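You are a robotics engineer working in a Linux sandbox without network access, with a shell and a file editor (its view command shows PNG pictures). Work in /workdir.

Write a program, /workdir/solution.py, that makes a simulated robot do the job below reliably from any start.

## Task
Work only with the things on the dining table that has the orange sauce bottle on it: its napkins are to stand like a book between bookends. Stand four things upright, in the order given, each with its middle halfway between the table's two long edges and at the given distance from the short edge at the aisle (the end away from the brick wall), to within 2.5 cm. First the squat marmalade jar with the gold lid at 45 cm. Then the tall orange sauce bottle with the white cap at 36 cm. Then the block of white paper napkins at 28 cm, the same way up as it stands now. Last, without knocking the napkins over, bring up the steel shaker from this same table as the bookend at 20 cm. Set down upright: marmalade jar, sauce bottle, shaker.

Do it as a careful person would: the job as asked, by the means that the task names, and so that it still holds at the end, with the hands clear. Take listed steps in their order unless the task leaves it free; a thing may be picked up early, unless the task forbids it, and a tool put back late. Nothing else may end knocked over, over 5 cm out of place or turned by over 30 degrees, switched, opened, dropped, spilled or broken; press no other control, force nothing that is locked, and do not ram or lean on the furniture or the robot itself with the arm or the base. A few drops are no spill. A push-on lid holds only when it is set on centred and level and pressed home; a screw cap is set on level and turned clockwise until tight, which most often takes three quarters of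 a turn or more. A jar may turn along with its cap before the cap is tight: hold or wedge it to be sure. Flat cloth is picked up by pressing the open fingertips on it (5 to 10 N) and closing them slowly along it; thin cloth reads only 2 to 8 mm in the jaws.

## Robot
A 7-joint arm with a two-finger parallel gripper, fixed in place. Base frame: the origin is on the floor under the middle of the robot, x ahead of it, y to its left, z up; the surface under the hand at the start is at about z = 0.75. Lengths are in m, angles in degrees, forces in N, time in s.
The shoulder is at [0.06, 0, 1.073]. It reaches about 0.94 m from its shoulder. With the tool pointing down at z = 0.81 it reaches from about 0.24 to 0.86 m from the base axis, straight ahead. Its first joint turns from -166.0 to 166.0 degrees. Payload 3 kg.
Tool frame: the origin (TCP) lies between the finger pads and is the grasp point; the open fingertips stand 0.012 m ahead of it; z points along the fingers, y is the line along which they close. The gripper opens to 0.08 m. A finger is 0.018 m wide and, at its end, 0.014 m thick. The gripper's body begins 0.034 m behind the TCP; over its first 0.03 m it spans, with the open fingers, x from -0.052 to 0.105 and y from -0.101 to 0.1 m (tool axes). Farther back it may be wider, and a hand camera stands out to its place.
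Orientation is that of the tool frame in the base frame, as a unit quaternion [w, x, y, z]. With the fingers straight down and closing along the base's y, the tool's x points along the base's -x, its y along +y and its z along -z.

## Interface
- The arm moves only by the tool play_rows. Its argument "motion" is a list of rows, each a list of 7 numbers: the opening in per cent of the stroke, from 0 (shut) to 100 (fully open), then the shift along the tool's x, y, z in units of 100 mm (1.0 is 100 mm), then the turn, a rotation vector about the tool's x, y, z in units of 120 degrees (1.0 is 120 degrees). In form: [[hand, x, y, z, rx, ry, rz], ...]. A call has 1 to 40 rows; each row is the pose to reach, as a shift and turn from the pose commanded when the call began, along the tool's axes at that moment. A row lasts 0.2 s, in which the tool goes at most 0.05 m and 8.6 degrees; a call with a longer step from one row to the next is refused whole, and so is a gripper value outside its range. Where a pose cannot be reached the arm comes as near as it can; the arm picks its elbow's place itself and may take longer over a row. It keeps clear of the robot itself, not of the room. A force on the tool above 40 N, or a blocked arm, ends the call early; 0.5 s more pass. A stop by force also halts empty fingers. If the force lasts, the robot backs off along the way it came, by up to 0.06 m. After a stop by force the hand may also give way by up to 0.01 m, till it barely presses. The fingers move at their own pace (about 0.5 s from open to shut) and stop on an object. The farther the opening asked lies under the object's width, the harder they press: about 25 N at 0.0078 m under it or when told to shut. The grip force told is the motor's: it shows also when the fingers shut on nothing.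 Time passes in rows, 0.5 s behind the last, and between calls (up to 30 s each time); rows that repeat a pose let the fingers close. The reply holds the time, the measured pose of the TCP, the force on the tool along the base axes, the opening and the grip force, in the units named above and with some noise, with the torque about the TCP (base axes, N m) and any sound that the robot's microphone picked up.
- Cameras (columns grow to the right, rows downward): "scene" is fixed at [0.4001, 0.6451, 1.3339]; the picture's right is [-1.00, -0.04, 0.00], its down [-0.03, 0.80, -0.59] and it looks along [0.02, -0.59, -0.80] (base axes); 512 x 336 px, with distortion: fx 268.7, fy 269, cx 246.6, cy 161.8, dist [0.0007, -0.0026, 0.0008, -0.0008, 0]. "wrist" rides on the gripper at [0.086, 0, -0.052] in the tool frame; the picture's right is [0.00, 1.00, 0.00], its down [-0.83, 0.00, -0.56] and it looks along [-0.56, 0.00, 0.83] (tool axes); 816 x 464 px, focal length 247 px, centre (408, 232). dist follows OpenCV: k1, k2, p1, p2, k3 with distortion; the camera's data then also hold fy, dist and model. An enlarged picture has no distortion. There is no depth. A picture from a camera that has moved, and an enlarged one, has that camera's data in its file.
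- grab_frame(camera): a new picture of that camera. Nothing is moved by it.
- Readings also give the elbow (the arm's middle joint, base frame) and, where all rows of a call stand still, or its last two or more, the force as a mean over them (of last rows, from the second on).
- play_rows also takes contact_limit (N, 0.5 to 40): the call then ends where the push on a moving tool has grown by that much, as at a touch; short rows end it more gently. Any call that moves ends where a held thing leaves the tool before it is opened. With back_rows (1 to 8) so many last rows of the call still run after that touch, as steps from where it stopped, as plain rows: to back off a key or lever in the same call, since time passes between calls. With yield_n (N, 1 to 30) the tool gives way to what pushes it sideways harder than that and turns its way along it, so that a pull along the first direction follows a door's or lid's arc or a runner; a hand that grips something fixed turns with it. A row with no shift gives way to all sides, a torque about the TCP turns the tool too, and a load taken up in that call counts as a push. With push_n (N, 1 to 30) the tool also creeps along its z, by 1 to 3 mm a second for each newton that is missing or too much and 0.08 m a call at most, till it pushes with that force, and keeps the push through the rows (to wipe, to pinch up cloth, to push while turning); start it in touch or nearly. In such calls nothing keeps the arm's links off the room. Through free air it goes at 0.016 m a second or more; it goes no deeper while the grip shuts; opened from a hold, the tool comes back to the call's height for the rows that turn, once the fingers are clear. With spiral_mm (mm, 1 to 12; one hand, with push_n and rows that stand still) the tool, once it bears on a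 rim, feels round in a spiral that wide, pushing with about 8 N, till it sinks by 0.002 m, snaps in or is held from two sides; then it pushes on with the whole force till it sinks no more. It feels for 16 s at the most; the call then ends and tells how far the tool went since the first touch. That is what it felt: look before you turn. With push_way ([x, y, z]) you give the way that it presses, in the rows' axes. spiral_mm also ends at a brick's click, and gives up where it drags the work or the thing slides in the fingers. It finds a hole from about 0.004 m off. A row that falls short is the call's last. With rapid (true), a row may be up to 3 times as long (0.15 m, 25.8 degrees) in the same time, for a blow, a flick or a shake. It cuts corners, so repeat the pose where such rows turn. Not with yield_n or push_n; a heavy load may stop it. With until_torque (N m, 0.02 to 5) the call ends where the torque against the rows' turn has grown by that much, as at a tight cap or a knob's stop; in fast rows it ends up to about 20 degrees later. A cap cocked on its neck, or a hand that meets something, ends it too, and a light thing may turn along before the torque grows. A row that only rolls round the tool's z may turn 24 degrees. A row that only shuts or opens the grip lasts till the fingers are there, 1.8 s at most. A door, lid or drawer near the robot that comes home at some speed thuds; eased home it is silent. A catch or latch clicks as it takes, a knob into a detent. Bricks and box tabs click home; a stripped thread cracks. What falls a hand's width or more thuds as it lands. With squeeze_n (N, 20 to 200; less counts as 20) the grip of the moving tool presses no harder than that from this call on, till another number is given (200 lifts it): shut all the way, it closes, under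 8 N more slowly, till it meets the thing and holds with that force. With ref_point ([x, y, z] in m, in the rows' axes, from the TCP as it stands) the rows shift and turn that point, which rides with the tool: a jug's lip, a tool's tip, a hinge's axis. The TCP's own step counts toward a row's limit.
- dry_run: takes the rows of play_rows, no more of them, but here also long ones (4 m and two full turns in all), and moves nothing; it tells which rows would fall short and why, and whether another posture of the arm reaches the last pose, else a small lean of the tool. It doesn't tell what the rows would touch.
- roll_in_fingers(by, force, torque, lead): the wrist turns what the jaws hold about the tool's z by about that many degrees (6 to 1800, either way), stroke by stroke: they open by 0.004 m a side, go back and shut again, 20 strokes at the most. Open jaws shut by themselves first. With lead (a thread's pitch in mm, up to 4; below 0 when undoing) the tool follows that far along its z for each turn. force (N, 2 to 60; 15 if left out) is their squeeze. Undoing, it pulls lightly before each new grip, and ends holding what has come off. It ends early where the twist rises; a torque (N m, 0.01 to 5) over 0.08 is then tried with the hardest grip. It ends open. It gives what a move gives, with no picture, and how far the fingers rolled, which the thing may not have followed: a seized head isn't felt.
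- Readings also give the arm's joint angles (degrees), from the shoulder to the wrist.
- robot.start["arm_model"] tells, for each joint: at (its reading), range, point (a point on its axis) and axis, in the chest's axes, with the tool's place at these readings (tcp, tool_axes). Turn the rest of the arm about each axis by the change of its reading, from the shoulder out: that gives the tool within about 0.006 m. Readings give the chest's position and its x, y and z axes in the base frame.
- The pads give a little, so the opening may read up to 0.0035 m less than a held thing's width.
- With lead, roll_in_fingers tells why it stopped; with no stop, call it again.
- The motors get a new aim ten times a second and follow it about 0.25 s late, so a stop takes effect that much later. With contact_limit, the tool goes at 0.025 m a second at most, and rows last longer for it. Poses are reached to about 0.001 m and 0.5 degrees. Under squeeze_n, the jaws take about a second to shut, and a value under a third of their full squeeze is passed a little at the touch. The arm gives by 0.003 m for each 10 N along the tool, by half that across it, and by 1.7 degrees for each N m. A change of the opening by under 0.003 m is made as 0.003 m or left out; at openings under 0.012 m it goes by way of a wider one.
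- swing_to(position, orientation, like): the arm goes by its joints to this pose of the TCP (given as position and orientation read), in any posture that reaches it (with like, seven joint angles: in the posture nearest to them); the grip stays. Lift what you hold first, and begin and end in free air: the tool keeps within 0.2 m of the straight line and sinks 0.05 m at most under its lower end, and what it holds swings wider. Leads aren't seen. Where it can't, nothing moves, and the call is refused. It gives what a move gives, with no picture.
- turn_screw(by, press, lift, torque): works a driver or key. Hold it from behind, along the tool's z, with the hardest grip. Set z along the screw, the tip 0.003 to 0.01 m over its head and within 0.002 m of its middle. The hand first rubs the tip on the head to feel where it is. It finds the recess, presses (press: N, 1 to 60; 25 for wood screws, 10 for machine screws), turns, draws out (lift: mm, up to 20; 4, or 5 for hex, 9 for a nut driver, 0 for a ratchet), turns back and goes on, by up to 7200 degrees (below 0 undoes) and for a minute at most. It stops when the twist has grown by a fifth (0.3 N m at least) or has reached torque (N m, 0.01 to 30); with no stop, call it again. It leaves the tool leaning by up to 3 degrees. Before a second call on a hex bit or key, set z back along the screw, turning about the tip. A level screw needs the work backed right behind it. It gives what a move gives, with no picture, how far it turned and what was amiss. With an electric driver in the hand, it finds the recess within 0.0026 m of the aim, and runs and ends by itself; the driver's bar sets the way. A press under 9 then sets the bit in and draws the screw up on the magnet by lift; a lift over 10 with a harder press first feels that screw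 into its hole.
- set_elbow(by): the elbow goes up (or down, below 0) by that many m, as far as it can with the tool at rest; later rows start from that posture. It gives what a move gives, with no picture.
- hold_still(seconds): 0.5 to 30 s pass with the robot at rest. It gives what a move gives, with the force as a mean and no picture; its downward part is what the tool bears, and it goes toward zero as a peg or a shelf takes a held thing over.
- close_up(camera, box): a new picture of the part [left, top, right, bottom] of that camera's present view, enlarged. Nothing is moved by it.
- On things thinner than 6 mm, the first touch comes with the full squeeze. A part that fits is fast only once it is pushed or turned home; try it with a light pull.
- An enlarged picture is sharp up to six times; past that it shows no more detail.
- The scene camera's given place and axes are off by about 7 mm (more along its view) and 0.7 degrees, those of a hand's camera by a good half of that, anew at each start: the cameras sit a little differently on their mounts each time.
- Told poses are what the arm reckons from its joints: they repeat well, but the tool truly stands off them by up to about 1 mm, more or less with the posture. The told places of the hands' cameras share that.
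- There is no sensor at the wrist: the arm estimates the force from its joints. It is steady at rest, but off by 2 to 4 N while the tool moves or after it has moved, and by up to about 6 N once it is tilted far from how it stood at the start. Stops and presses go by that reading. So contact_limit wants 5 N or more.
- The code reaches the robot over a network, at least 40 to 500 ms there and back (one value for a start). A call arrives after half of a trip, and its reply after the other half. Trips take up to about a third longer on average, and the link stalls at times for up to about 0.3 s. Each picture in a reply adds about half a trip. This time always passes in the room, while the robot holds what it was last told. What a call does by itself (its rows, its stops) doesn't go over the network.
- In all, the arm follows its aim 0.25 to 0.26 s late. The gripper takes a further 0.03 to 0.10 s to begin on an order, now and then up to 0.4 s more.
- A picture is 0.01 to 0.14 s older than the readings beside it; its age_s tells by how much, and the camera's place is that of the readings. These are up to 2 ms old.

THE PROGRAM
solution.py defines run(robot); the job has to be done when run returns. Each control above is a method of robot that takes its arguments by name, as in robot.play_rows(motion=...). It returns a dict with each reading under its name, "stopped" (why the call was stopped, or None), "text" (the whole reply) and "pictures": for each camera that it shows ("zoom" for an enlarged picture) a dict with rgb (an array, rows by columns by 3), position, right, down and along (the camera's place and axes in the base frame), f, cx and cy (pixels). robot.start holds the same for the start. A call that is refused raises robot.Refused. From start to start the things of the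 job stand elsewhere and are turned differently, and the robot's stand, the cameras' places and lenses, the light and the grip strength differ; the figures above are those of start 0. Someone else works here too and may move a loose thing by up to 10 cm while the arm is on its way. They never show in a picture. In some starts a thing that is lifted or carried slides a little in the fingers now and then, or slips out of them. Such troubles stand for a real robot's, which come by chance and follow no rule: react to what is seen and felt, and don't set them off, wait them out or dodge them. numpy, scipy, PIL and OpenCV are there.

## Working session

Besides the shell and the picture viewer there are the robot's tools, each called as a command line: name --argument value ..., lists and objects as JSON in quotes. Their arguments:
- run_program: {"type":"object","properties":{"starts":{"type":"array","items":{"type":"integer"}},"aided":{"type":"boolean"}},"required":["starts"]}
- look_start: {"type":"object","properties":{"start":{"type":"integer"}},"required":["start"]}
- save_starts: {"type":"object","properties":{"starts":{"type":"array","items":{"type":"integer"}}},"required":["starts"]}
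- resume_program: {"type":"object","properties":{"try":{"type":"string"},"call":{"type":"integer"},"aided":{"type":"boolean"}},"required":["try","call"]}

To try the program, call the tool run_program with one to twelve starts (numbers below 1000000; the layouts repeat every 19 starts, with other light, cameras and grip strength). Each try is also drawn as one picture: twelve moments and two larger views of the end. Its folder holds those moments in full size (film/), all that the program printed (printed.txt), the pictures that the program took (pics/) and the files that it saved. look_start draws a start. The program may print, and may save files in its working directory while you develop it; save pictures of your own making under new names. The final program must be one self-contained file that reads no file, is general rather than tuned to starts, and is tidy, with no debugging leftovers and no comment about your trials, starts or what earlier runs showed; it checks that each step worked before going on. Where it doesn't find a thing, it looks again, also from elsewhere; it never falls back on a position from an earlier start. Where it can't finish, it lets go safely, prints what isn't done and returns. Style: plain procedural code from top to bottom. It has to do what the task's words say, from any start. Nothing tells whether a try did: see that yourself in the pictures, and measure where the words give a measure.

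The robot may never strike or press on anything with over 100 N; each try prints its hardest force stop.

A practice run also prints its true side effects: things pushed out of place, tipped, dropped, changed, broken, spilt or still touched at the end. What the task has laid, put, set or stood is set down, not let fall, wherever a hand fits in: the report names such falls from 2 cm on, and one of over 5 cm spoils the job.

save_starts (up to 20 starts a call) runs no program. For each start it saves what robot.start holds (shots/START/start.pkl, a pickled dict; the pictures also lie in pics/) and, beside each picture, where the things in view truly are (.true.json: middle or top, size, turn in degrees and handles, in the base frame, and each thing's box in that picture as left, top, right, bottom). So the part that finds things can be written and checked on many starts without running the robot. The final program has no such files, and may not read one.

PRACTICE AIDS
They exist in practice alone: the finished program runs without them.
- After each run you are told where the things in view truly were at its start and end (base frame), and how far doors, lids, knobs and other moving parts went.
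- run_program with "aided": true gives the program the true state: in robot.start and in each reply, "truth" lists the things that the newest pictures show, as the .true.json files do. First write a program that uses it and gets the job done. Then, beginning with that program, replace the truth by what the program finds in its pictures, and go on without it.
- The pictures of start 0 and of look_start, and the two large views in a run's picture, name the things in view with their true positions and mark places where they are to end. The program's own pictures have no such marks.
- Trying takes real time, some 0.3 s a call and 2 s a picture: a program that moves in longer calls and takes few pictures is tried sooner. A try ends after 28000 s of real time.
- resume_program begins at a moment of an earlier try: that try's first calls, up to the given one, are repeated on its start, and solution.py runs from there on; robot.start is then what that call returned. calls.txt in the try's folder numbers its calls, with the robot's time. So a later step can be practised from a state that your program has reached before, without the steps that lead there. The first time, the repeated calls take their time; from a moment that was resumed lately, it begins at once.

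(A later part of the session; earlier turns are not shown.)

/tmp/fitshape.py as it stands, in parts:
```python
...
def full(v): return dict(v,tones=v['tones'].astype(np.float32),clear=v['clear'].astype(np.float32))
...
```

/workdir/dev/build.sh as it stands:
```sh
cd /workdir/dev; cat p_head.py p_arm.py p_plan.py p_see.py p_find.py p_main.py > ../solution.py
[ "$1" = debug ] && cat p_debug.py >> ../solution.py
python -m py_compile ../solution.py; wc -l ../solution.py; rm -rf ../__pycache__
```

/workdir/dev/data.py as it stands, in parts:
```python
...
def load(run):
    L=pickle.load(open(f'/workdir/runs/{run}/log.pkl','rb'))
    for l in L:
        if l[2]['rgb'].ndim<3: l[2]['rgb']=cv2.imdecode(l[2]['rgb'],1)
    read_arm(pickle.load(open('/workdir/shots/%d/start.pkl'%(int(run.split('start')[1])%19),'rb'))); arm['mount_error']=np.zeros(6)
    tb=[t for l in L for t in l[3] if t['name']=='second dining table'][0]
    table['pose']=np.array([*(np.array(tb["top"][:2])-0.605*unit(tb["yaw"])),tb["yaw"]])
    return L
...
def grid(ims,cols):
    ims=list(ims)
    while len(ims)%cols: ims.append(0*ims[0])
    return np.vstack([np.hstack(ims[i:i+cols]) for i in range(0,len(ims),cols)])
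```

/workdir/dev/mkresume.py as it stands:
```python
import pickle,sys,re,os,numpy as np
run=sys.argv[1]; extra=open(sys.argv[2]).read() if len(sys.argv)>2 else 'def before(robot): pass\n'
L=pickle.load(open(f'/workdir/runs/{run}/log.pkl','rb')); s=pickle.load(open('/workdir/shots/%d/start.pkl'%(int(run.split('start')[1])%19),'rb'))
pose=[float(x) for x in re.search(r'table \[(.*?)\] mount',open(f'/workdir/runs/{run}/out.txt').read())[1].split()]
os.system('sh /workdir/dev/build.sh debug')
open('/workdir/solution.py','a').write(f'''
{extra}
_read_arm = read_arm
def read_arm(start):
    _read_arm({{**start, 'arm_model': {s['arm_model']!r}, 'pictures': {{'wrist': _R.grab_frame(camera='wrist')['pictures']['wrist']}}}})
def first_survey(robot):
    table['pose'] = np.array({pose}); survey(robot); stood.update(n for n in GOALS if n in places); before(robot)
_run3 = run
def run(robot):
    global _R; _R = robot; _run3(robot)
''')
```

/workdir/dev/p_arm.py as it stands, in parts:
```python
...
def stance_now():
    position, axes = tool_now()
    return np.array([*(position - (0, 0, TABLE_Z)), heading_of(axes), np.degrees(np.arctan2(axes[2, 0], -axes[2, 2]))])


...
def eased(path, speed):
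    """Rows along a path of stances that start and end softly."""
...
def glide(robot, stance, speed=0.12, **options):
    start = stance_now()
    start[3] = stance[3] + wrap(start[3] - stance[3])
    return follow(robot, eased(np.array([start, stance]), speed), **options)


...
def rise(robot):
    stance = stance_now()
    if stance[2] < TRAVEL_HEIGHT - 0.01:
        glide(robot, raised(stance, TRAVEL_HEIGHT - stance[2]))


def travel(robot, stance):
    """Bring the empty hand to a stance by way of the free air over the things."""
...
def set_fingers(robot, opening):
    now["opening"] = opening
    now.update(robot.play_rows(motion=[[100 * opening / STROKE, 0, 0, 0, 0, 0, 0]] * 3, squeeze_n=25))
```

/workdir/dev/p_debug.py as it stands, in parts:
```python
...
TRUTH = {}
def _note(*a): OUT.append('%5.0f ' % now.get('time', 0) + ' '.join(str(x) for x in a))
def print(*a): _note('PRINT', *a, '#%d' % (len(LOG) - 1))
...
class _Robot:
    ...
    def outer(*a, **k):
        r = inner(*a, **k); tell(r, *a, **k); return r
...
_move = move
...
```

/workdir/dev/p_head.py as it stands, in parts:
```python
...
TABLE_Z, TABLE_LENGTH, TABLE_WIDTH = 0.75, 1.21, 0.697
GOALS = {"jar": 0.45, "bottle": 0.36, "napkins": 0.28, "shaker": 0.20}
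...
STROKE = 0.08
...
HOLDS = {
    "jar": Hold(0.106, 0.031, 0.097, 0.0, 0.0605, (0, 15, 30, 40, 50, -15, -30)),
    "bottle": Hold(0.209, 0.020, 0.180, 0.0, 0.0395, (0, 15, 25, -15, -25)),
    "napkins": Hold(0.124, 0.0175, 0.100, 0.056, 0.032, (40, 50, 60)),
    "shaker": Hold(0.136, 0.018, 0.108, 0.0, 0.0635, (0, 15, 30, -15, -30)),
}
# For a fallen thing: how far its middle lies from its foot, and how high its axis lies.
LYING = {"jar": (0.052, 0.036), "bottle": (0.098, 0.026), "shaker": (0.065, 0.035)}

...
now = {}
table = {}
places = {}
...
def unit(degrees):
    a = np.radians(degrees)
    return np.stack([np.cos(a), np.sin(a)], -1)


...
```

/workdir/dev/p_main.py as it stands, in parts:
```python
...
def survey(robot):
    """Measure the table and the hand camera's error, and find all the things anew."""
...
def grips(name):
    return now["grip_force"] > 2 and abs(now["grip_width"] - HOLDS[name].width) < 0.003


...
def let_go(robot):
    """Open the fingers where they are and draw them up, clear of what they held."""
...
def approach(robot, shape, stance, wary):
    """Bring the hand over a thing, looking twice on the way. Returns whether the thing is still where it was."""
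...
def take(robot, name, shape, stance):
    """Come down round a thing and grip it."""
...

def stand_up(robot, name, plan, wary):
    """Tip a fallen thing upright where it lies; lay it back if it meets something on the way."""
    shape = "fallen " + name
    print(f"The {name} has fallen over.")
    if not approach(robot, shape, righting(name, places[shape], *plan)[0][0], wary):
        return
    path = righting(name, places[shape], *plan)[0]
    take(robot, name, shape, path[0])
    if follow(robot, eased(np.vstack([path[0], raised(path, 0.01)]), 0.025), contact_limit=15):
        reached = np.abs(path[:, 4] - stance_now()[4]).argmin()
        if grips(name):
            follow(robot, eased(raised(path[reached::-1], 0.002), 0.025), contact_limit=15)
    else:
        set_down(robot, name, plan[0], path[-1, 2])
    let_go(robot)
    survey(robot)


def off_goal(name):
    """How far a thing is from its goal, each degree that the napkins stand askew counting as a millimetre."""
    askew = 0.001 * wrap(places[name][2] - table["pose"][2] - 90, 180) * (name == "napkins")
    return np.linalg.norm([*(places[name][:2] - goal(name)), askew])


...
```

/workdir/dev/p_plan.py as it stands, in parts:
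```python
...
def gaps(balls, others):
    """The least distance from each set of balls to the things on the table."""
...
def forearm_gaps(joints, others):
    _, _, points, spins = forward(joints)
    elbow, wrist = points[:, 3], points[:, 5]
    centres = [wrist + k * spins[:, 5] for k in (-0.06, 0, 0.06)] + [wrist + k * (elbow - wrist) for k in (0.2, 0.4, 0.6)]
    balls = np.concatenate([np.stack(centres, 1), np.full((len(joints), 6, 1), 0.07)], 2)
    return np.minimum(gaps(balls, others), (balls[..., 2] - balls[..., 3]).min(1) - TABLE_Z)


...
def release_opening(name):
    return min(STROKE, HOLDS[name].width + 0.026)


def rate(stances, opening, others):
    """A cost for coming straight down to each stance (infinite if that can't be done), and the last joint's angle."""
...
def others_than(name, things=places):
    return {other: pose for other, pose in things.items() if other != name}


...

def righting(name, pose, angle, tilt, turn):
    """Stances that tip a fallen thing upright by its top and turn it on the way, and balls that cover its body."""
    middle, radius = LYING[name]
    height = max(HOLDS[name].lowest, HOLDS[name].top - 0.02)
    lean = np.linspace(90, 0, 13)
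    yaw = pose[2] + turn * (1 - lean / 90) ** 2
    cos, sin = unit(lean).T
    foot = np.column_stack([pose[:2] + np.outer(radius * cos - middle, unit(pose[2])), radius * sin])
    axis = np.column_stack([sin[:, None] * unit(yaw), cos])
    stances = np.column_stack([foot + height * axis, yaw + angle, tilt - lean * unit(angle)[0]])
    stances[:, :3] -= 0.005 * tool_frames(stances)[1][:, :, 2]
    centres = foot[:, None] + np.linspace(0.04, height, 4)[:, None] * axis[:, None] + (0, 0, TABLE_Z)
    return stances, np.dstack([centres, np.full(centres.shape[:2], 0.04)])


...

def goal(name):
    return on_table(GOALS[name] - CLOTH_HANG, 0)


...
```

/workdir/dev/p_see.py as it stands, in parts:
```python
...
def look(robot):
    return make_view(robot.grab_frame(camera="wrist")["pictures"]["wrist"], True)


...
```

```bash
cd /workdir && grep -v " search " runs/015_start52/out.txt | head -30 | cut -c1-260; cat > /tmp/t24.py <<'E'
exec(open('/workdir/dev/data.py').read())
L=load(sys.argv[1]); I=[int(a) for a in sys.argv[2].split(',')]
cv2.imwrite('/tmp/v.png',grid([L[i][2]['rgb'][100:,200:616,::-1] for i in I if i<len(L)],4))
E
python /tmp/t24.py 015_start52 4,5,6,7,8,9,10,11
```

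```text
  394   fruit (array([0.495, 0.245]), 'err [4. 7.]') table [ 0.3405  0.1709 44.747 ] mount [-1.1  2.1  3.4 -3.8 -2.8 -1.6]
  394 (180, -55, 45)
  418   obs 3 c8 fallen shaker shift 1 err [-0. -0.] [0.23  0.118]
  421   obs 4 c10 fallen shaker shift 0 err [-1. -0.] [0.23  0.118]
  431 None [   0.452    0.462    0.056 -126.054   31.505] 0.0632 20.8 [0.0, 0.0, -0.2] {'name': 'oregano shaker', 'centre': [0.422, 0.419, 0.793], 'size': [0.074, 0.074, 0.13], 'yaw': -19.0, 'tilt': 84, 'foot_top_z': [0.739, 0.848]}
  433 None [   0.452    0.465    0.081 -124.721   18.736] 0.0632 20.6 [-0.3, -0.7, -0.6] {'name': 'oregano shaker', 'centre': [0.426, 0.425, 0.805], 'size': [0.074, 0.074, 0.13], 'yaw': 10.0, 'tilt': 69, 'foot_top_z': [0.738, 0.873]}
  435 None [   0.444    0.464    0.104 -121.013    4.732] 0.0631 20.4 [0.3, -1.1, 1.0] {'name': 'oregano shaker', 'centre': [0.425, 0.43, 0.816], 'size': [0.074, 0.074, 0.13], 'yaw': 28.0, 'tilt': 52, 'foot_top_z': [0.738, 0.893]}
  437 None [   0.43     0.458    0.122 -114.411  -10.312] 0.0631 20.4 [-0.5, -0.9, 0.4] {'name': 'oregano shaker', 'centre': [0.421, 0.435, 0.822], 'size': [0.074, 0.074, 0.13], 'yaw': 42.0, 'tilt': 33, 'foot_top_z': [0.742, 0.903]}
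  439 None [   0.415    0.442    0.132 -105.878  -25.358] 0.0631 20.4 [0.1, -1.8, -0.6] {'name': 'oregano shaker', 'centre': [0.417, 0.442, 0.826], 'size': [0.074, 0.074, 0.13], 'yaw': 53.0, 'tilt': 2, 'foot_top_z': [0.76, 0.892]}
  441 None [  0.405   0.42    0.135 -95.568 -39.316] 0.0631 20.4 [0.0, -0.3, -2.2] {'name': 'oregano shaker', 'centre': [0.409, 0.434, 0.831], 'size': [0.074, 0.074, 0.13], 'yaw': 63.0, 'tilt': 14, 'foot_top_z': [0.757, 0.904]}
  443 None [  0.402   0.4     0.132 -86.727 -49.35 ] 0.0631 19.9 [0.2, -0.4, -1.6] {'name': 'oregano shaker', 'centre': [0.404, 0.416, 0.828], 'size': [0.074, 0.074, 0.13], 'yaw': 72.0, 'tilt': 12, 'foot_top_z': [0.755, 0.901]}
  444 None [  0.403   0.389   0.129 -81.102 -54.871] 0.0631 20.9 [0.2, -0.7, -2.5] {'name': 'oregano shaker', 'centre': [0.401, 0.409, 0.827], 'size': [0.074, 0.074, 0.13], 'yaw': 77.0, 'tilt': 17, 'foot_top_z': [0.751, 0.903]}
  444 PRINT Giving up: end. #13
  452 PRINT Done: jar at 45.0 cm, 0.0 cm off the middle line. #13
  452 PRINT Not done: bottle at 36 cm. #13
  452 PRINT Not done: napkins at 28 cm. #13
  452 PRINT Not done: shaker at 20 cm. #13
```

View /tmp/v.png

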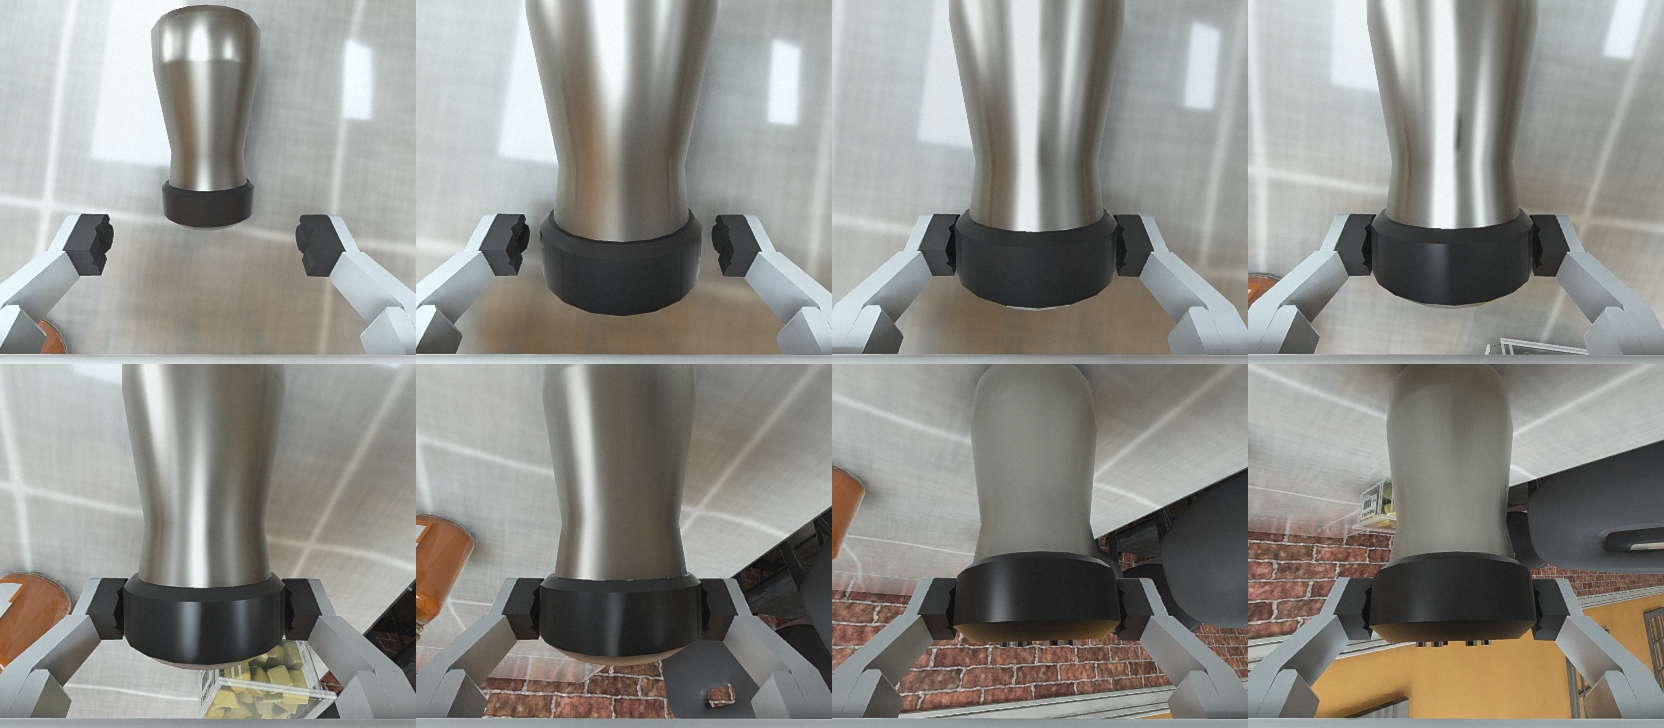

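```bash
cd /workdir && python - <<'E'
s=open('dev/p_plan.py').read()
a=s.index('def righting('); b=s.index('def goal(')
s=s[:a]+'''def righting(name, pose, angle, tilt):
    """Stances that raise a fallen thing by its top, which swivels in the jaws, till it stands where it lay."""
    middle, radius = LYING[name]
    height = max(HOLDS[name].lowest, HOLDS[name].top - 0.021)
    lean = np.linspace(90, 0, 19)
    cos, sin = unit(lean).T
    foot_edge = 2 * radius * np.minimum(1, 2 - lean / 45) - middle
    xy = pose[:2] + np.outer(foot_edge + height * sin - radius * cos, unit(pose[2]))
    return np.column_stack([xy, height * cos + radius * sin, np.tile([pose[2] + angle, tilt], (len(lean), 1))])


def plan_righting(name, things=places):
    """Choose how to hold a fallen thing so as to stand it up. Returns angle and tilt, or None."""
    shape, plans = "fallen " + name, [(180, 15), (180, 30), (0, 0), (0, -15)]
    costs = [rate(righting(name, things[shape], *plan), release_opening(name), others_than(shape, things))[0].sum() for plan in plans]
    return plans[np.argmin(costs)] if np.isfinite(min(costs)) else None


'''+s[b:]
s=s.replace('''    balls = np.concatenate([np.stack(centres, 1), np.full((len(joints), 6, 1), 0.07)], 2)
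    return np.minimum(gaps(balls, others), (balls[..., 2] - balls[..., 3]).min(1) - TABLE_Z)
''','''    return gaps(np.concatenate([np.stack(centres, 1), np.full((len(joints), 6, 1), 0.07)], 2), others)
''')
open('dev/p_plan.py','w').write(s)
s=open('dev/p_main.py').read()
a=s.index('def stand_up('); b=s.index('def off_goal(')
s=s[:a]+'''def stand_up(robot, name, plan, wary):
    """Tip a fallen thing upright where it lies; lay it back if it meets something on the way."""
    shape = "fallen " + name
    print(f"The {name} has fallen over.")
    if not approach(robot, shape, righting(name, places[shape], *plan)[0], wary):
        return
    path = righting(name, places[shape], *plan)
    take(robot, name, shape, path[0])
    if follow(robot, eased(path, 0.02), contact_limit=25) and grips(name):
        reached = np.linalg.norm((path - stance_now())[:, :3], axis=1).argmin()
        follow(robot, eased(path[reached::-1], 0.02), contact_limit=25)
    let_go(robot)
    survey(robot)


'''+s[b:]
open('dev/p_main.py','w').write(s)
s=open('dev/p_head.py').read()
s=s.replace('"shaker": (0.065, 0.035)','"shaker": (0.065, 0.034)')
open('dev/p_head.py','w').write(s)
E
python /tmp/t21.py | grep -v "room [nbjs]"; cat > /tmp/extra.py <<'E'
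_follow = follow
def follow(robot, rows, **k):
    if k.get('contact_limit') != 25: return _follow(robot, rows, **k)
    for leg in np.array_split(rows, 6):
        r = _follow(robot, leg, **k); look(robot); _note('  UP', r, stance_now().round(3), now['grip_width'], now['grip_force'], now['contact_force'], [(n, t['tilt'], t['centre']) for n, t in TRUTH.items() if t['tilt'] > 0])
        if r: return r
def before(robot): pass
E
python dev/mkresume.py 010_start52 /tmp/extra.py
```

```text
jar [ 0.44 -0.16] 292 none free:None 1.1s
jar [0.53 0.02] 360 none free:None 1.1s
bottle [ 0.09 -0.08] 189 none free:None 1.2s
jar [ 0.51 -0.15] 275 none free:None 1.1s
bottle [ 0.32 -0.21] 299 none free:None 1.2s
jar [ 0.49 -0.18] 303 none free:None 1.2s
jar [ 0.41 -0.23] 287 none free:None 1.2s
shaker [0.19 0.04] 290 none free:None 1.2s
jar [ 0.52 -0.08] 343 none free:None 1.1s
jar [ 0.38 -0.26] 272 none free:None 1.1s
jar [ 0.42 -0.22] 285 none free:None 1.1s
bottle [0.15 0.  ] 138 none free:None 1.1s
jar [ 0.57 -0.03] 26 none free:None 1.1s
jar [ 0.54 -0.21] 338 none free:None 1.2s
jar [ 0.49 -0.16] 319 none free:None 1.3s
jar [0.45 0.07] 82 none free:None 1.2s
jar [ 0.4  -0.19] 284 none free:None 1.3s
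bottle [ 0.36 -0.13] 293 none free:None 1.3s
jar [ 0.51 -0.12] 312 none free:None 1.3s
bottle [ 0.06 -0.04] 162 none free:None 1.2s
jar [ 0.44 -0.19] 275 none free:None 1.2s
jar [ 0.53 -0.07] 25 none free:None 1.3s
jar [ 0.51 -0.2 ] 332 none free:None 1.2s
Counter({('shaker', 'direct'): 21, ('bottle', 'direct'): 21, ('jar', 'none'): 17, ('shaker', 'room'): 8, ('jar', 'room'): 7, ('jar', 'direct'): 6, ('bottle', 'none'): 5, ('bottle', 'room'): 4, ('shaker', 'none'): 1})
1038 ../solution.py
```

resume_program --try "014_start52" --call 225 --aided true

```text
start 52: the program ran to its end; ended at 614 s after 133 calls; force stops 0; side effects: none; picture: runs/016_start52/film.png
truly, at the start (base frame, m): orange marmalade jar middle [0.726, 0.288, 0.801], turned 53.0 degrees; second dining table top [0.771, 0.601, 0.75], turned 45.0 degrees; burger sauce bottle middle [0.55, 0.182, 0.848], turned 135.0 degrees; paper napkins middle [0.417, 0.394, 0.812], turned 135.0 degrees; oregano shaker middle [0.248, 0.417, 0.815], turned 45.0 degrees
truly, at the end (base frame, m): orange marmalade jar middle [0.651, 0.48, 0.801], turned 52.0 degrees; second dining table top [0.771, 0.601, 0.75], turned 45.0 degrees; burger sauce bottle middle [0.587, 0.414, 0.848], turned 137.0 degrees; paper napkins middle [0.531, 0.36, 0.812], turned 135.0 degrees; oregano shaker middle [0.475, 0.303, 0.815], turned 62.0 degrees; burger sauce bottle flip lid middle [0.587, 0.415, 0.95], turned to -0.0 degrees (shut 0.0, open 150.0); lid middle [0.651, 0.48, 0.849], turned 52.0 degrees; fruit box middle [0.516, 0.686, 0.78], turned 45.0 degrees
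truly, parts that move: burger sauce bottle flip lid turns from 0 (shut) to 150 (open) degrees: -0 at the start, -0 to -0 on the way, -0 at the end
```

```bash
cd /workdir && grep -v " search \| clr " runs/016_start52/out.txt | head -50 | cut -c1-200
```

```text
  394   fruit (array([0.5  , 0.245]), 'err [ 7. 11.]') table [ 0.3402  0.171  44.7102] mount [-0.8  2.5  3.4 -3.3 -3.6 -1.8]
  394 STANDUP shaker (180, 15) [0.23  0.118] 8.572585474703736 {'name': 'oregano shaker', 'centre': [0.421, 0.417, 0.784], 'size': [0.074, 0.074, 0.13], 'yaw': -44.0, 'tilt': 93, 'foot_top_z': [0.734,
  394 PRINT The shaker has fallen over. #2
  419   obs 3 c8 fallen shaker shift 1 err [-0.  0.] [0.231 0.118]
  422   obs 4 c10 fallen shaker shift 0 err [-0.  1.] [0.231 0.118]
  433   UP None [   0.455    0.465    0.058 -125.637   14.955] 0.0631 20.6 [0.0, -0.4, -0.5] [('shaker', 79, [0.427, 0.424, 0.798])]
  436   UP None [   0.457    0.468    0.09  -125.59    15.01 ] 0.0633 20.9 [-0.5, -0.9, -0.6] [('shaker', 56, [0.433, 0.433, 0.813])]
  438   UP None [   0.447    0.454    0.112 -126.158   14.65 ] 0.0633 20.7 [-0.3, -1.0, -1.7] [('shaker', 33, [0.43, 0.428, 0.822])]
  440   UP None [   0.432    0.433    0.119 -126.233   15.268] 0.0633 20.9 [0.2, 0.7, -1.9] [('shaker', 25, [0.419, 0.411, 0.826])]
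  443   UP None [   0.414    0.41     0.119 -125.617   15.16 ] 0.0633 20.3 [-0.2, 0.0, -1.2] [('shaker', 24, [0.401, 0.388, 0.827])]
  445   UP None [   0.404    0.392    0.116 -125.575   14.792] 0.0633 20.5 [0.6, -1.2, 0.6] [('shaker', 24, [0.39, 0.371, 0.823])]
  462   fruit (array([0.495, 0.245]), 'err [3. 7.]') table [ 0.3409  0.1703 44.8897] mount [-0.6  2.4  3.4 -3.3 -3.7  0.5]
  462 MOVE bottle hd 180 tilt 0 [ 0.387 -0.202] -> [0.348 0.   ]
  477   obs 15 c38 bottle shift 3 err [-0. -0.] [ 0.388 -0.201]
  479   obs 16 c40 bottle shift 3 err [-0.  0.] [ 0.389 -0.201]
  507   call 63 STOP stopped in row 17: the force on the tool changed by as much  [-1.3, -0.7, -4.2] h 0.183 w 0.0396
  516   obs 27 c67 bottle shift 1 err [-0.  1.] [ 0.347 -0.   ]
  516 MOVE napkins hd 89 tilt 50 [ 0.21 -0.2 ] -> [ 0.268 -0.   ]
  521   obs 28 c70 napkins shift 1 err [ 0. -1.] [ 0.211 -0.2  ]
  524   obs 29 c72 napkins shift 0 err [-0. -0.] [ 0.211 -0.199]
  552   call 95 STOP stopped in row 17: the force on the tool changed by as much  [0.7, -0.4, 0.1] h 0.102 w 0.0325
  561   obs 40 c99 napkins shift 2 err [-1.  0.] [0.268 0.001]
  561 MOVE shaker hd 180 tilt 0 [0.134 0.09 ] -> [ 0.188 -0.   ]
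  568   obs 41 c102 shaker shift 1 err [-1.  0.] [0.133 0.091]
  571   obs 42 c104 shaker shift 0 err [-1.  1.] [0.133 0.091]
  592   call 121 STOP stopped in row 17: the force on the tool changed by as much  [-0.3, -1.3, -0.9] h 0.108 w 0.0634
  601   obs 50 c125 shaker shift 0 err [-1.  0.] [0.188 0.   ]
  614   fruit (array([0.495, 0.245]), 'err [3. 7.]') table [ 0.3405  0.1707 44.7799] mount [-1.3  2.6  3.4 -3.  -3.  -0.9]
  614 PRINT Done: jar at 45.0 cm, 0.0 cm off the middle line. #53
  614 PRINT Done: bottle at 35.8 cm, 0.1 cm off the middle line. #53
  614 PRINT Done: napkins at 28.0 cm, 0.0 cm off the middle line. #53
  614 PRINT Done: shaker at 20.1 cm, 0.1 cm off the middle line. #53
```

```bash
cd /workdir && python - <<'E'
s=open('dev/p_plan.py').read()
a='''    return np.column_stack([xy, height * cos + radius * sin, np.tile([pose[2] + angle, tilt], (len(lean), 1))])
'''
b='''    press = 0.002 * cos + 0.25 * radius * sin * (1 - sin)
    return np.column_stack([xy, height * cos + radius * sin - press, np.tile([pose[2] + angle, tilt], (len(lean), 1))])
'''
assert a in s
s=s.replace(a,b).replace('''"""Stances that raise a fallen thing by its top, which swivels in the jaws, till it stands where it lay."""''','''"""Stances that raise a fallen thing by its top, which swivels in the jaws, with its foot pressed lightly on the table."""''')
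open('dev/p_plan.py','w').write(s)
E
cat >> /tmp/extra.py <<'E'
def move(robot, name, plan, wary): raise robot.Refused('enough')
E
python dev/mkresume.py 010_start52 /tmp/extra.py
```

```text
1039 ../solution.py
```

resume_program --try "014_start52" --call 225 --aided true

```text
start 52: the program ran to its end; ended at 472 s after 38 calls; force stops 0; side effects: none; picture: runs/017_start52/film.png
truly, at the start (base frame, m): orange marmalade jar middle [0.726, 0.288, 0.801], turned 53.0 degrees; second dining table top [0.771, 0.601, 0.75], turned 45.0 degrees; burger sauce bottle middle [0.55, 0.182, 0.848], turned 135.0 degrees; paper napkins middle [0.417, 0.394, 0.812], turned 135.0 degrees; oregano shaker middle [0.248, 0.417, 0.815], turned 45.0 degrees
truly, at the end (base frame, m): orange marmalade jar middle [0.651, 0.48, 0.801], turned 52.0 degrees; second dining table top [0.771, 0.601, 0.75], turned 45.0 degrees; burger sauce bottle middle [0.758, 0.302, 0.848], turned 136.0 degrees; paper napkins middle [0.631, 0.178, 0.812], turned 134.0 degrees; oregano shaker middle [0.403, 0.382, 0.815], turned 33.0 degrees; lid middle [0.651, 0.48, 0.849], turned 52.0 degrees; burger sauce bottle flip lid middle [0.758, 0.302, 0.95], turned to -0.0 degrees (shut 0.0, open 150.0); fruit box middle [0.516, 0.686, 0.78], turned 45.0 degrees
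truly, parts that move: burger sauce bottle flip lid turns from 0 (shut) to 150 (open) degrees: -0 at the start, -0 to -0 on the way, -0 at the end
```

```bash
cd /workdir && grep "UP\|PRINT" runs/017_start52/out.txt | head -50 | cut -c1-200
cat > /tmp/push.py <<'E'
_follow = follow
def follow(robot, rows, **k):
    if k.get('contact_limit') != 25: return _follow(robot, rows, **k)
    for leg in np.array_split(rows, 6):
        r = _follow(robot, leg, **k); look(robot); _note('  UP', r, stance_now().round(3), now['grip_width'], now['grip_force'], now['contact_force'], [(n, t['tilt'], t['centre']) for n, t in TRUTH.items() if t['tilt'] > 0])
        if r: return r
_first = first_survey
def first_survey(robot):
    _first(robot)
    x = robot.start['position'][0]
    name, way = {0: ('bottle', -90), 1: ('shaker', 180), 2: ('jar', 0)}[WHICH[round(x, 2)]]
    if name == 'bottle': way = 0
    if name == 'shaker': way = -70
    if name == 'jar': way = 160
    d = unit(table['pose'][2] + way); h = HOLDS[name].top - 0.012
    s = np.array([*(places[name][:2] - 0.06 * d), h, table['pose'][2] + (way if abs(way) < 100 else way + 180), 0])
    travel(robot, s); set_fingers(robot, 0.03); glide(robot, s)
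    glide(robot, s + np.array([*(0.13 * d), 0, 0, 0]), 0.12); rise(robot); set_fingers(robot, STROKE); survey(robot)
def move(robot, name, plan, wary):
    if all(n in places for n in GOALS): raise robot.Refused('enough')
    _move(robot, name, plan, wary)
E
python - <<'E'
import pickle
for s in range(19):
    print(s,pickle.load(open(f'/workdir/shots/{s}/start.pkl','rb'))['position'],end=' ')
E
```

```text
  394 STANDUP shaker (180, 15) [0.23  0.118] 8.35373270094162 {'name': 'oregano shaker', 'centre': [0.421, 0.417, 0.784], 'size': [0.074, 0.074, 0.13], 'yaw': -44.0, 'tilt': 93, 'foot_top_z': [0.734, 
  394 PRINT The shaker has fallen over. #2
  432   UP None [   0.456    0.465    0.058 -125.891   14.955] 0.0631 20.4 [0.3, -0.5, -0.9] [('shaker', 79, [0.428, 0.425, 0.798])]
  434   UP None [   0.457    0.469    0.089 -125.884   14.854] 0.0633 20.2 [0.0, -1.4, -0.6] [('shaker', 57, [0.433, 0.433, 0.813])]
  436   UP None [   0.446    0.454    0.109 -125.965   15.319] 0.0633 20.8 [-0.1, -0.6, 0.2] [('shaker', 37, [0.429, 0.427, 0.822])]
  439   UP None [   0.431    0.432    0.116 -125.905   15.158] 0.0633 20.6 [-0.2, 0.1, 2.1] [('shaker', 24, [0.419, 0.413, 0.823])]
  441   UP None [   0.415    0.409    0.116 -125.904   14.65 ] 0.0632 21.3 [-0.3, -0.1, 0.5] [('shaker', 10, [0.409, 0.398, 0.82])]
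  444   UP None [   0.403    0.393    0.113 -125.959   14.964] 0.0632 20.4 [-0.2, -0.2, 0.7] [('shaker', 3, [0.401, 0.387, 0.816])]
  461 PRINT Giving up: enough. #14
  472 PRINT Done: jar at 45.0 cm, 0.0 cm off the middle line. #14
  472 PRINT Not done: bottle at 36 cm. #14
  472 PRINT Not done: napkins at 28 cm. #14
  472 PRINT Not done: shaker at 20 cm. #14
0 [0.2214, 0.4021, 1.0135] 1 [0.3953, 0.2658, 1.0625] 2 [0.1588, 0.4324, 1.0331] 3 [0.3885, 0.2901, 1.0449] 4 [0.319, 0.46, 1.0726] 5 [0.5088, -0.1508, 1.0834] 6 [0.4754, 0.0972, 1.0257] 7 [0.3275, 0.4102, 0.9942] 8 [0.315, 0.4624, 1.077] 9 [0.3838, 0.2955, 1.0055] 10 [0.4207, 0.0162, 1.0381] 11 [0.2923, 0.4564, 1.0564] 12 [0.4848, 0.0057, 1.0027] 13 [0.0355, 0.4711, 1.0637] 14 [0.3552, 0.3865, 1.028] 15 [0.4178, 0.0256, 1.0349] 16 [0.1663, 0.3401, 1.0753] 17 [0.4352, 0.2146, 1.005] 18 [0.1115, 0.4702, 0.9908] 
```

```bash
cd /workdir && python - <<'E'
s=open('/tmp/push.py').read()
a=s.index("    name, way ="); b=s.index("    d = unit")
s=s[:a]+"    name, way = {0.48: ('bottle', -45), 0.29: ('bottle', 180), 0.17: ('jar', 10), 0.42: ('shaker', -90)}[round(x, 2)]\n"+s[b:]
open('/tmp/push.py','w').write(s)
E
sh dev/build.sh debug; cat /tmp/push.py >> solution.py
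```

```text
1039 ../solution.py
```

run_program --starts '[12,11,16,10]' --aided true

```text
start 12: the program ran to its end; ended at 130 s after 28 calls; force stops 0; side effects: ketchup tipped; picture: runs/018_start12/film.png
truly, at the start (base frame, m): orange marmalade jar middle [0.72, 0.429, 0.801], turned -130.0 degrees; second dining table top [0.665, 0.636, 0.75], turned 45.0 degrees; burger sauce bottle middle [0.431, 0.325, 0.848], turned 135.0 degrees; paper napkins middle [0.346, 0.462, 0.812], turned 135.0 degrees; oregano shaker middle [0.141, 0.453, 0.815], turned 45.0 degrees; burger sauce bottle flip lid middle [0.431, 0.325, 0.95], turned to -0.0 degrees (shut 0.0, open 150.0)
truly, at the end (base frame, m): orange marmalade jar middle [0.72, 0.429, 0.801], turned -130.0 degrees; second dining table top [0.665, 0.636, 0.75], turned 45.0 degrees; burger sauce bottle middle [0.531, 0.394, 0.776], turned 121.0 degrees; paper napkins middle [0.346, 0.462, 0.812], turned 135.0 degrees; oregano shaker middle [0.141, 0.453, 0.815], turned 45.0 degrees; lid middle [0.72, 0.429, 0.849], turned -130.0 degrees; burger sauce bottle flip lid middle [0.619, 0.447, 0.775], turned to -0.0 degrees (shut 0.0, open 150.0); fruit box middle [0.41, 0.721, 0.78], turned 45.0 degrees
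truly, parts that move: burger sauce bottle flip lid turns from 0 (shut) to 150 (open) degrees: -0 at the start, -0 to -0 on the way, -0 at the end

start 11: the program ran to its end; ended at 210 s after 64 calls; force stops 0; side effects: none; picture: runs/018_start11/film.png
truly, at the start (base frame, m): orange marmalade jar middle [0.624, 0.225, 0.801], turned -145.0 degrees; second dining table top [0.7, 0.601, 0.75], turned 45.0 degrees; burger sauce bottle middle [0.522, 0.297, 0.848], turned 135.0 degrees; paper napkins middle [0.396, 0.508, 0.812], turned 135.0 degrees; oregano shaker middle [0.177, 0.417, 0.815], turned 45.0 degrees; burger sauce bottle flip lid middle [0.522, 0.297, 0.95], turned to -0.0 degrees (shut 0.0, open 150.0); fruit box middle [0.446, 0.686, 0.78], turned 45.0 degrees
truly, at the end (base frame, m): orange marmalade jar middle [0.624, 0.225, 0.801], turned -145.0 degrees; second dining table top [0.7, 0.601, 0.75], turned 45.0 degrees; burger sauce bottle middle [0.499, 0.27, 0.848], turned 128.0 degrees; paper napkins middle [0.396, 0.508, 0.812], turned 135.0 degrees; oregano shaker middle [0.177, 0.417, 0.815], turned 45.0 degrees; burger sauce bottle flip lid middle [0.499, 0.271, 0.95], turned to -0.0 degrees (shut 0.0, open 150.0); fruit box middle [0.446, 0.686, 0.78], turned 45.0 degrees; lid middle [0.624, 0.225, 0.849], turned -145.0 degrees
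truly, parts that move: burger sauce bottle flip lid turns from 0 (shut) to 150 (open) degrees: -0 at the start, -0 to 0.6 on the way, -0 at the end

start 16: the program ran to its end; ended at 78 s after 21 calls; force stops 2, the hardest at 55 N; side effects: none; picture: runs/018_start16/film.png
truly, at the start (base frame, m): orange marmalade jar middle [0.53, 0.38, 0.801], turned -49.0 degrees; second dining table top [0.771, 0.672, 0.75], turned 45.0 degrees; burger sauce bottle middle [0.518, 0.284, 0.848], turned 135.0 degrees; paper napkins middle [0.44, 0.486, 0.812], turned 135.0 degrees; oregano shaker middle [0.247, 0.488, 0.815], turned 45.0 degrees; burger sauce bottle flip lid middle [0.518, 0.284, 0.95], turned to -0.0 degrees (shut 0.0, open 150.0); lid middle [0.53, 0.38, 0.849], turned -49.0 degrees
truly, at the end (base frame, m): orange marmalade jar middle [0.53, 0.38, 0.801], turned -49.0 degrees; second dining table top [0.771, 0.672, 0.75], turned 45.0 degrees; burger sauce bottle middle [0.518, 0.284, 0.848], turned 134.0 degrees; paper napkins middle [0.44, 0.486, 0.812], turned 135.0 degrees; oregano shaker middle [0.247, 0.488, 0.815], turned 45.0 degrees; burger sauce bottle flip lid middle [0.518, 0.285, 0.95], turned to -0.0 degrees (shut 0.0, open 150.0); lid middle [0.53, 0.38, 0.849], turned -49.0 degrees; fruit box middle [0.516, 0.757, 0.78], turned 45.0 degrees
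truly, parts that move: burger sauce bottle flip lid turns from 0 (shut) to 150 (open) degrees: -0 at the start, -0 to -0 on the way, -0 at the end

start 10: the program ran to its end; ended at 73 s after 22 calls; force stops 0; side effects: none; picture: runs/018_start10/film.png
truly, at the start (base frame, m): orange marmalade jar middle [0.655, 0.365, 0.801], turned 163.0 degrees; second dining table top [0.771, 0.601, 0.75], turned 45.0 degrees; burger sauce bottle middle [0.604, 0.27, 0.848], turned 135.0 degrees; paper napkins middle [0.479, 0.505, 0.812], turned 135.0 degrees; oregano shaker middle [0.247, 0.417, 0.815], turned 45.0 degrees; burger sauce bottle flip lid middle [0.604, 0.27, 0.95], turned to -0.0 degrees (shut 0.0, open 150.0)
truly, at the end (base frame, m): orange marmalade jar middle [0.655, 0.365, 0.801], turned 163.0 degrees; second dining table top [0.771, 0.601, 0.75], turned 45.0 degrees; burger sauce bottle middle [0.604, 0.27, 0.848], turned 135.0 degrees; paper napkins middle [0.479, 0.505, 0.812], turned 135.0 degrees; oregano shaker middle [0.324, 0.342, 0.815], turned 46.0 degrees; burger sauce bottle flip lid middle [0.604, 0.27, 0.95], turned to -0.0 degrees (shut 0.0, open 150.0); lid middle [0.655, 0.365, 0.849], turned 163.0 degrees; fruit box middle [0.516, 0.686, 0.78], turned 45.0 degrees
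truly, parts that move: burger sauce bottle flip lid turns from 0 (shut) to 150 (open) degrees: -0 at the start, -0 to -0 on the way, -0 at the end
```

```bash
cd /workdir && for s in 12 11 16 10; do echo == $s; grep "UP\|PRINT\|fallen\|STOP" runs/018_start$s/out.txt | grep -v "done:" | head -20 | cut -c1-200; done
```

```text
== 12
   64   search fallen bottle 0.46 err [-1.  0.]
   99   search fallen bottle 0.45 err [-1.  0.]
   99   search fallen bottle 0.45 err [-1.  0.]
   99   search fallen bottle 0.46 err [-1.  0.]
   99 PRINT Giving up: the bottle cannot be found. #11
== 11
   21   search fallen jar 0.38 err [-172.  484.]
   81   search fallen bottle 0.27 err [26. 34.]
  115   search fallen bottle 0.25 err [26. 33.]
  115   search fallen bottle 0.61 err [2. 0.]
  115 STANDUP bottle (0, 0) [ 0.148 -0.094] 182.2127488545545 {'name': 'burger sauce bottle', 'centre': [0.44, 0.208, 0.776], 'size': [0.082, 0.052, 0.195], 'yaw': 137.0, 'tilt': 90, 'foot_top_z': [0.
  115 PRINT The bottle has fallen over. #14
  147   near 15 fallen bottle 0.55 err [1. 1.]
  147   obs 15 c35 fallen bottle shift 0 err [1. 1.] [ 0.147 -0.094]
  151   obs 16 c37 fallen bottle shift 1 err [1. 1.] [ 0.148 -0.094]
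  163   UP None [   0.376    0.14     0.071 -133.588    0.045] 0.0391 18.5 [-0.8, 0.6, -2.8] [('bottle', 76, [0.435, 0.203, 0.798])]
  166   UP None [   0.383    0.148    0.118 -132.971    0.046] 0.0391 18.1 [-1.5, 0.1, -2.1] [('bottle', 60, [0.435, 0.203, 0.819])]
  170   UP None [   0.401    0.166    0.155 -133.076    0.151] 0.0391 17.9 [-1.6, -0.1, -1.3] [('bottle', 44, [0.441, 0.209, 0.836])]
  173   UP None [   0.431    0.196    0.178 -133.076   -0.196] 0.0391 18.1 [-3.0, -1.5, 5.0] [('bottle', 31, [0.458, 0.226, 0.845])]
  176   UP None [   0.462    0.232    0.19  -133.227   -0.119] 0.0391 18.3 [-3.2, -2.1, 12.6] [('bottle', 18, [0.477, 0.247, 0.85])]
  180   UP None [   0.492    0.262    0.19  -133.076   -0.466] 0.0391 17.8 [-2.7, 0.8, 20.7] [('bottle', 6, [0.492, 0.262, 0.849])]
  197 PRINT Giving up: enough. #26
== 16
   41   call 11 STOP stopped in row 11: the force on the tool passed its limit at [0.2, 0.4, 3.7] h 0.169 w 0.0302
   44   call 12 STOP stopped in row 5: the force on the tool passed its limit at  [-0.8, 0.4, -0.7] h 0.160 w 0.0302
   64 PRINT Giving up: enough. #8
== 10
   60 PRINT Giving up: enough. #8
```

```bash
cd /workdir && head -12 runs/018_start11/out.txt | cut -c1-150; grep -h " search " runs/010_*/out.txt | awk '{k=$3; if($3=="fallen")next; n[k]++; if($4<0.7)print}' | head -20; cat > /tmp/t25.py <<'E'
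exec(open('/workdir/dev/data.py').read())
ims=[]
for a in sys.argv[1:]:
    run,idx=a.split(':'); L=load(run)
    for i in map(int,idx.split(',')): ims.append(L[i][2]['rgb'][:,100:716,::-1])
cv2.imwrite('/tmp/v.png',grid(ims,3))
E
python /tmp/t25.py 018_start12:6,7,8 018_start11:3,4,5 018_start11:9,10,11
```

```text
    3 table 241 [ 0.265  0.166 45.   ]
   21   search jar 0.60 err [-5.  3.]
   21   search fallen jar 0.38 err [-172.  484.]
   21   search bottle 0.87 err [ 0. -1.]
   21   search napkins 0.85 err [ 0. -1.]
   21   search shaker 0.91 err [ 1. -1.]
   50   search jar 0.86 err [2. 1.]
   50   fruit (array([0.5 , 0.25]), 'err [ 1. 15.]') table [ 0.27    0.1708 44.9868] mount [-0.6  1.4 -2.3 -0.6  4.1 -1.5]
   81   search jar 0.82 err [-5.  3.]
   81   search bottle 0.18 err [57. 47.]
   81   search fallen bottle 0.27 err [26. 34.]
   81   search napkins 0.84 err [ 0. -1.]
  273   search jar 0.66 err [-1. -1.]
  248   search jar 0.69 err [ 2. -1.]
  268   search shaker 0.40 err [ 43. 260.]
  336   search shaker 0.37 err [ 43. 254.]
  370   search shaker 0.35 err [ 42. 248.]
  404   search shaker 0.36 err [ 46. 247.]
  438   search shaker 0.35 err [ 42. 248.]
  473   search shaker 0.37 err [ 43. 248.]
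  506   search shaker 0.41 err [ 80. 294.]
  541   search shaker 0.40 err [ 38. 254.]
```

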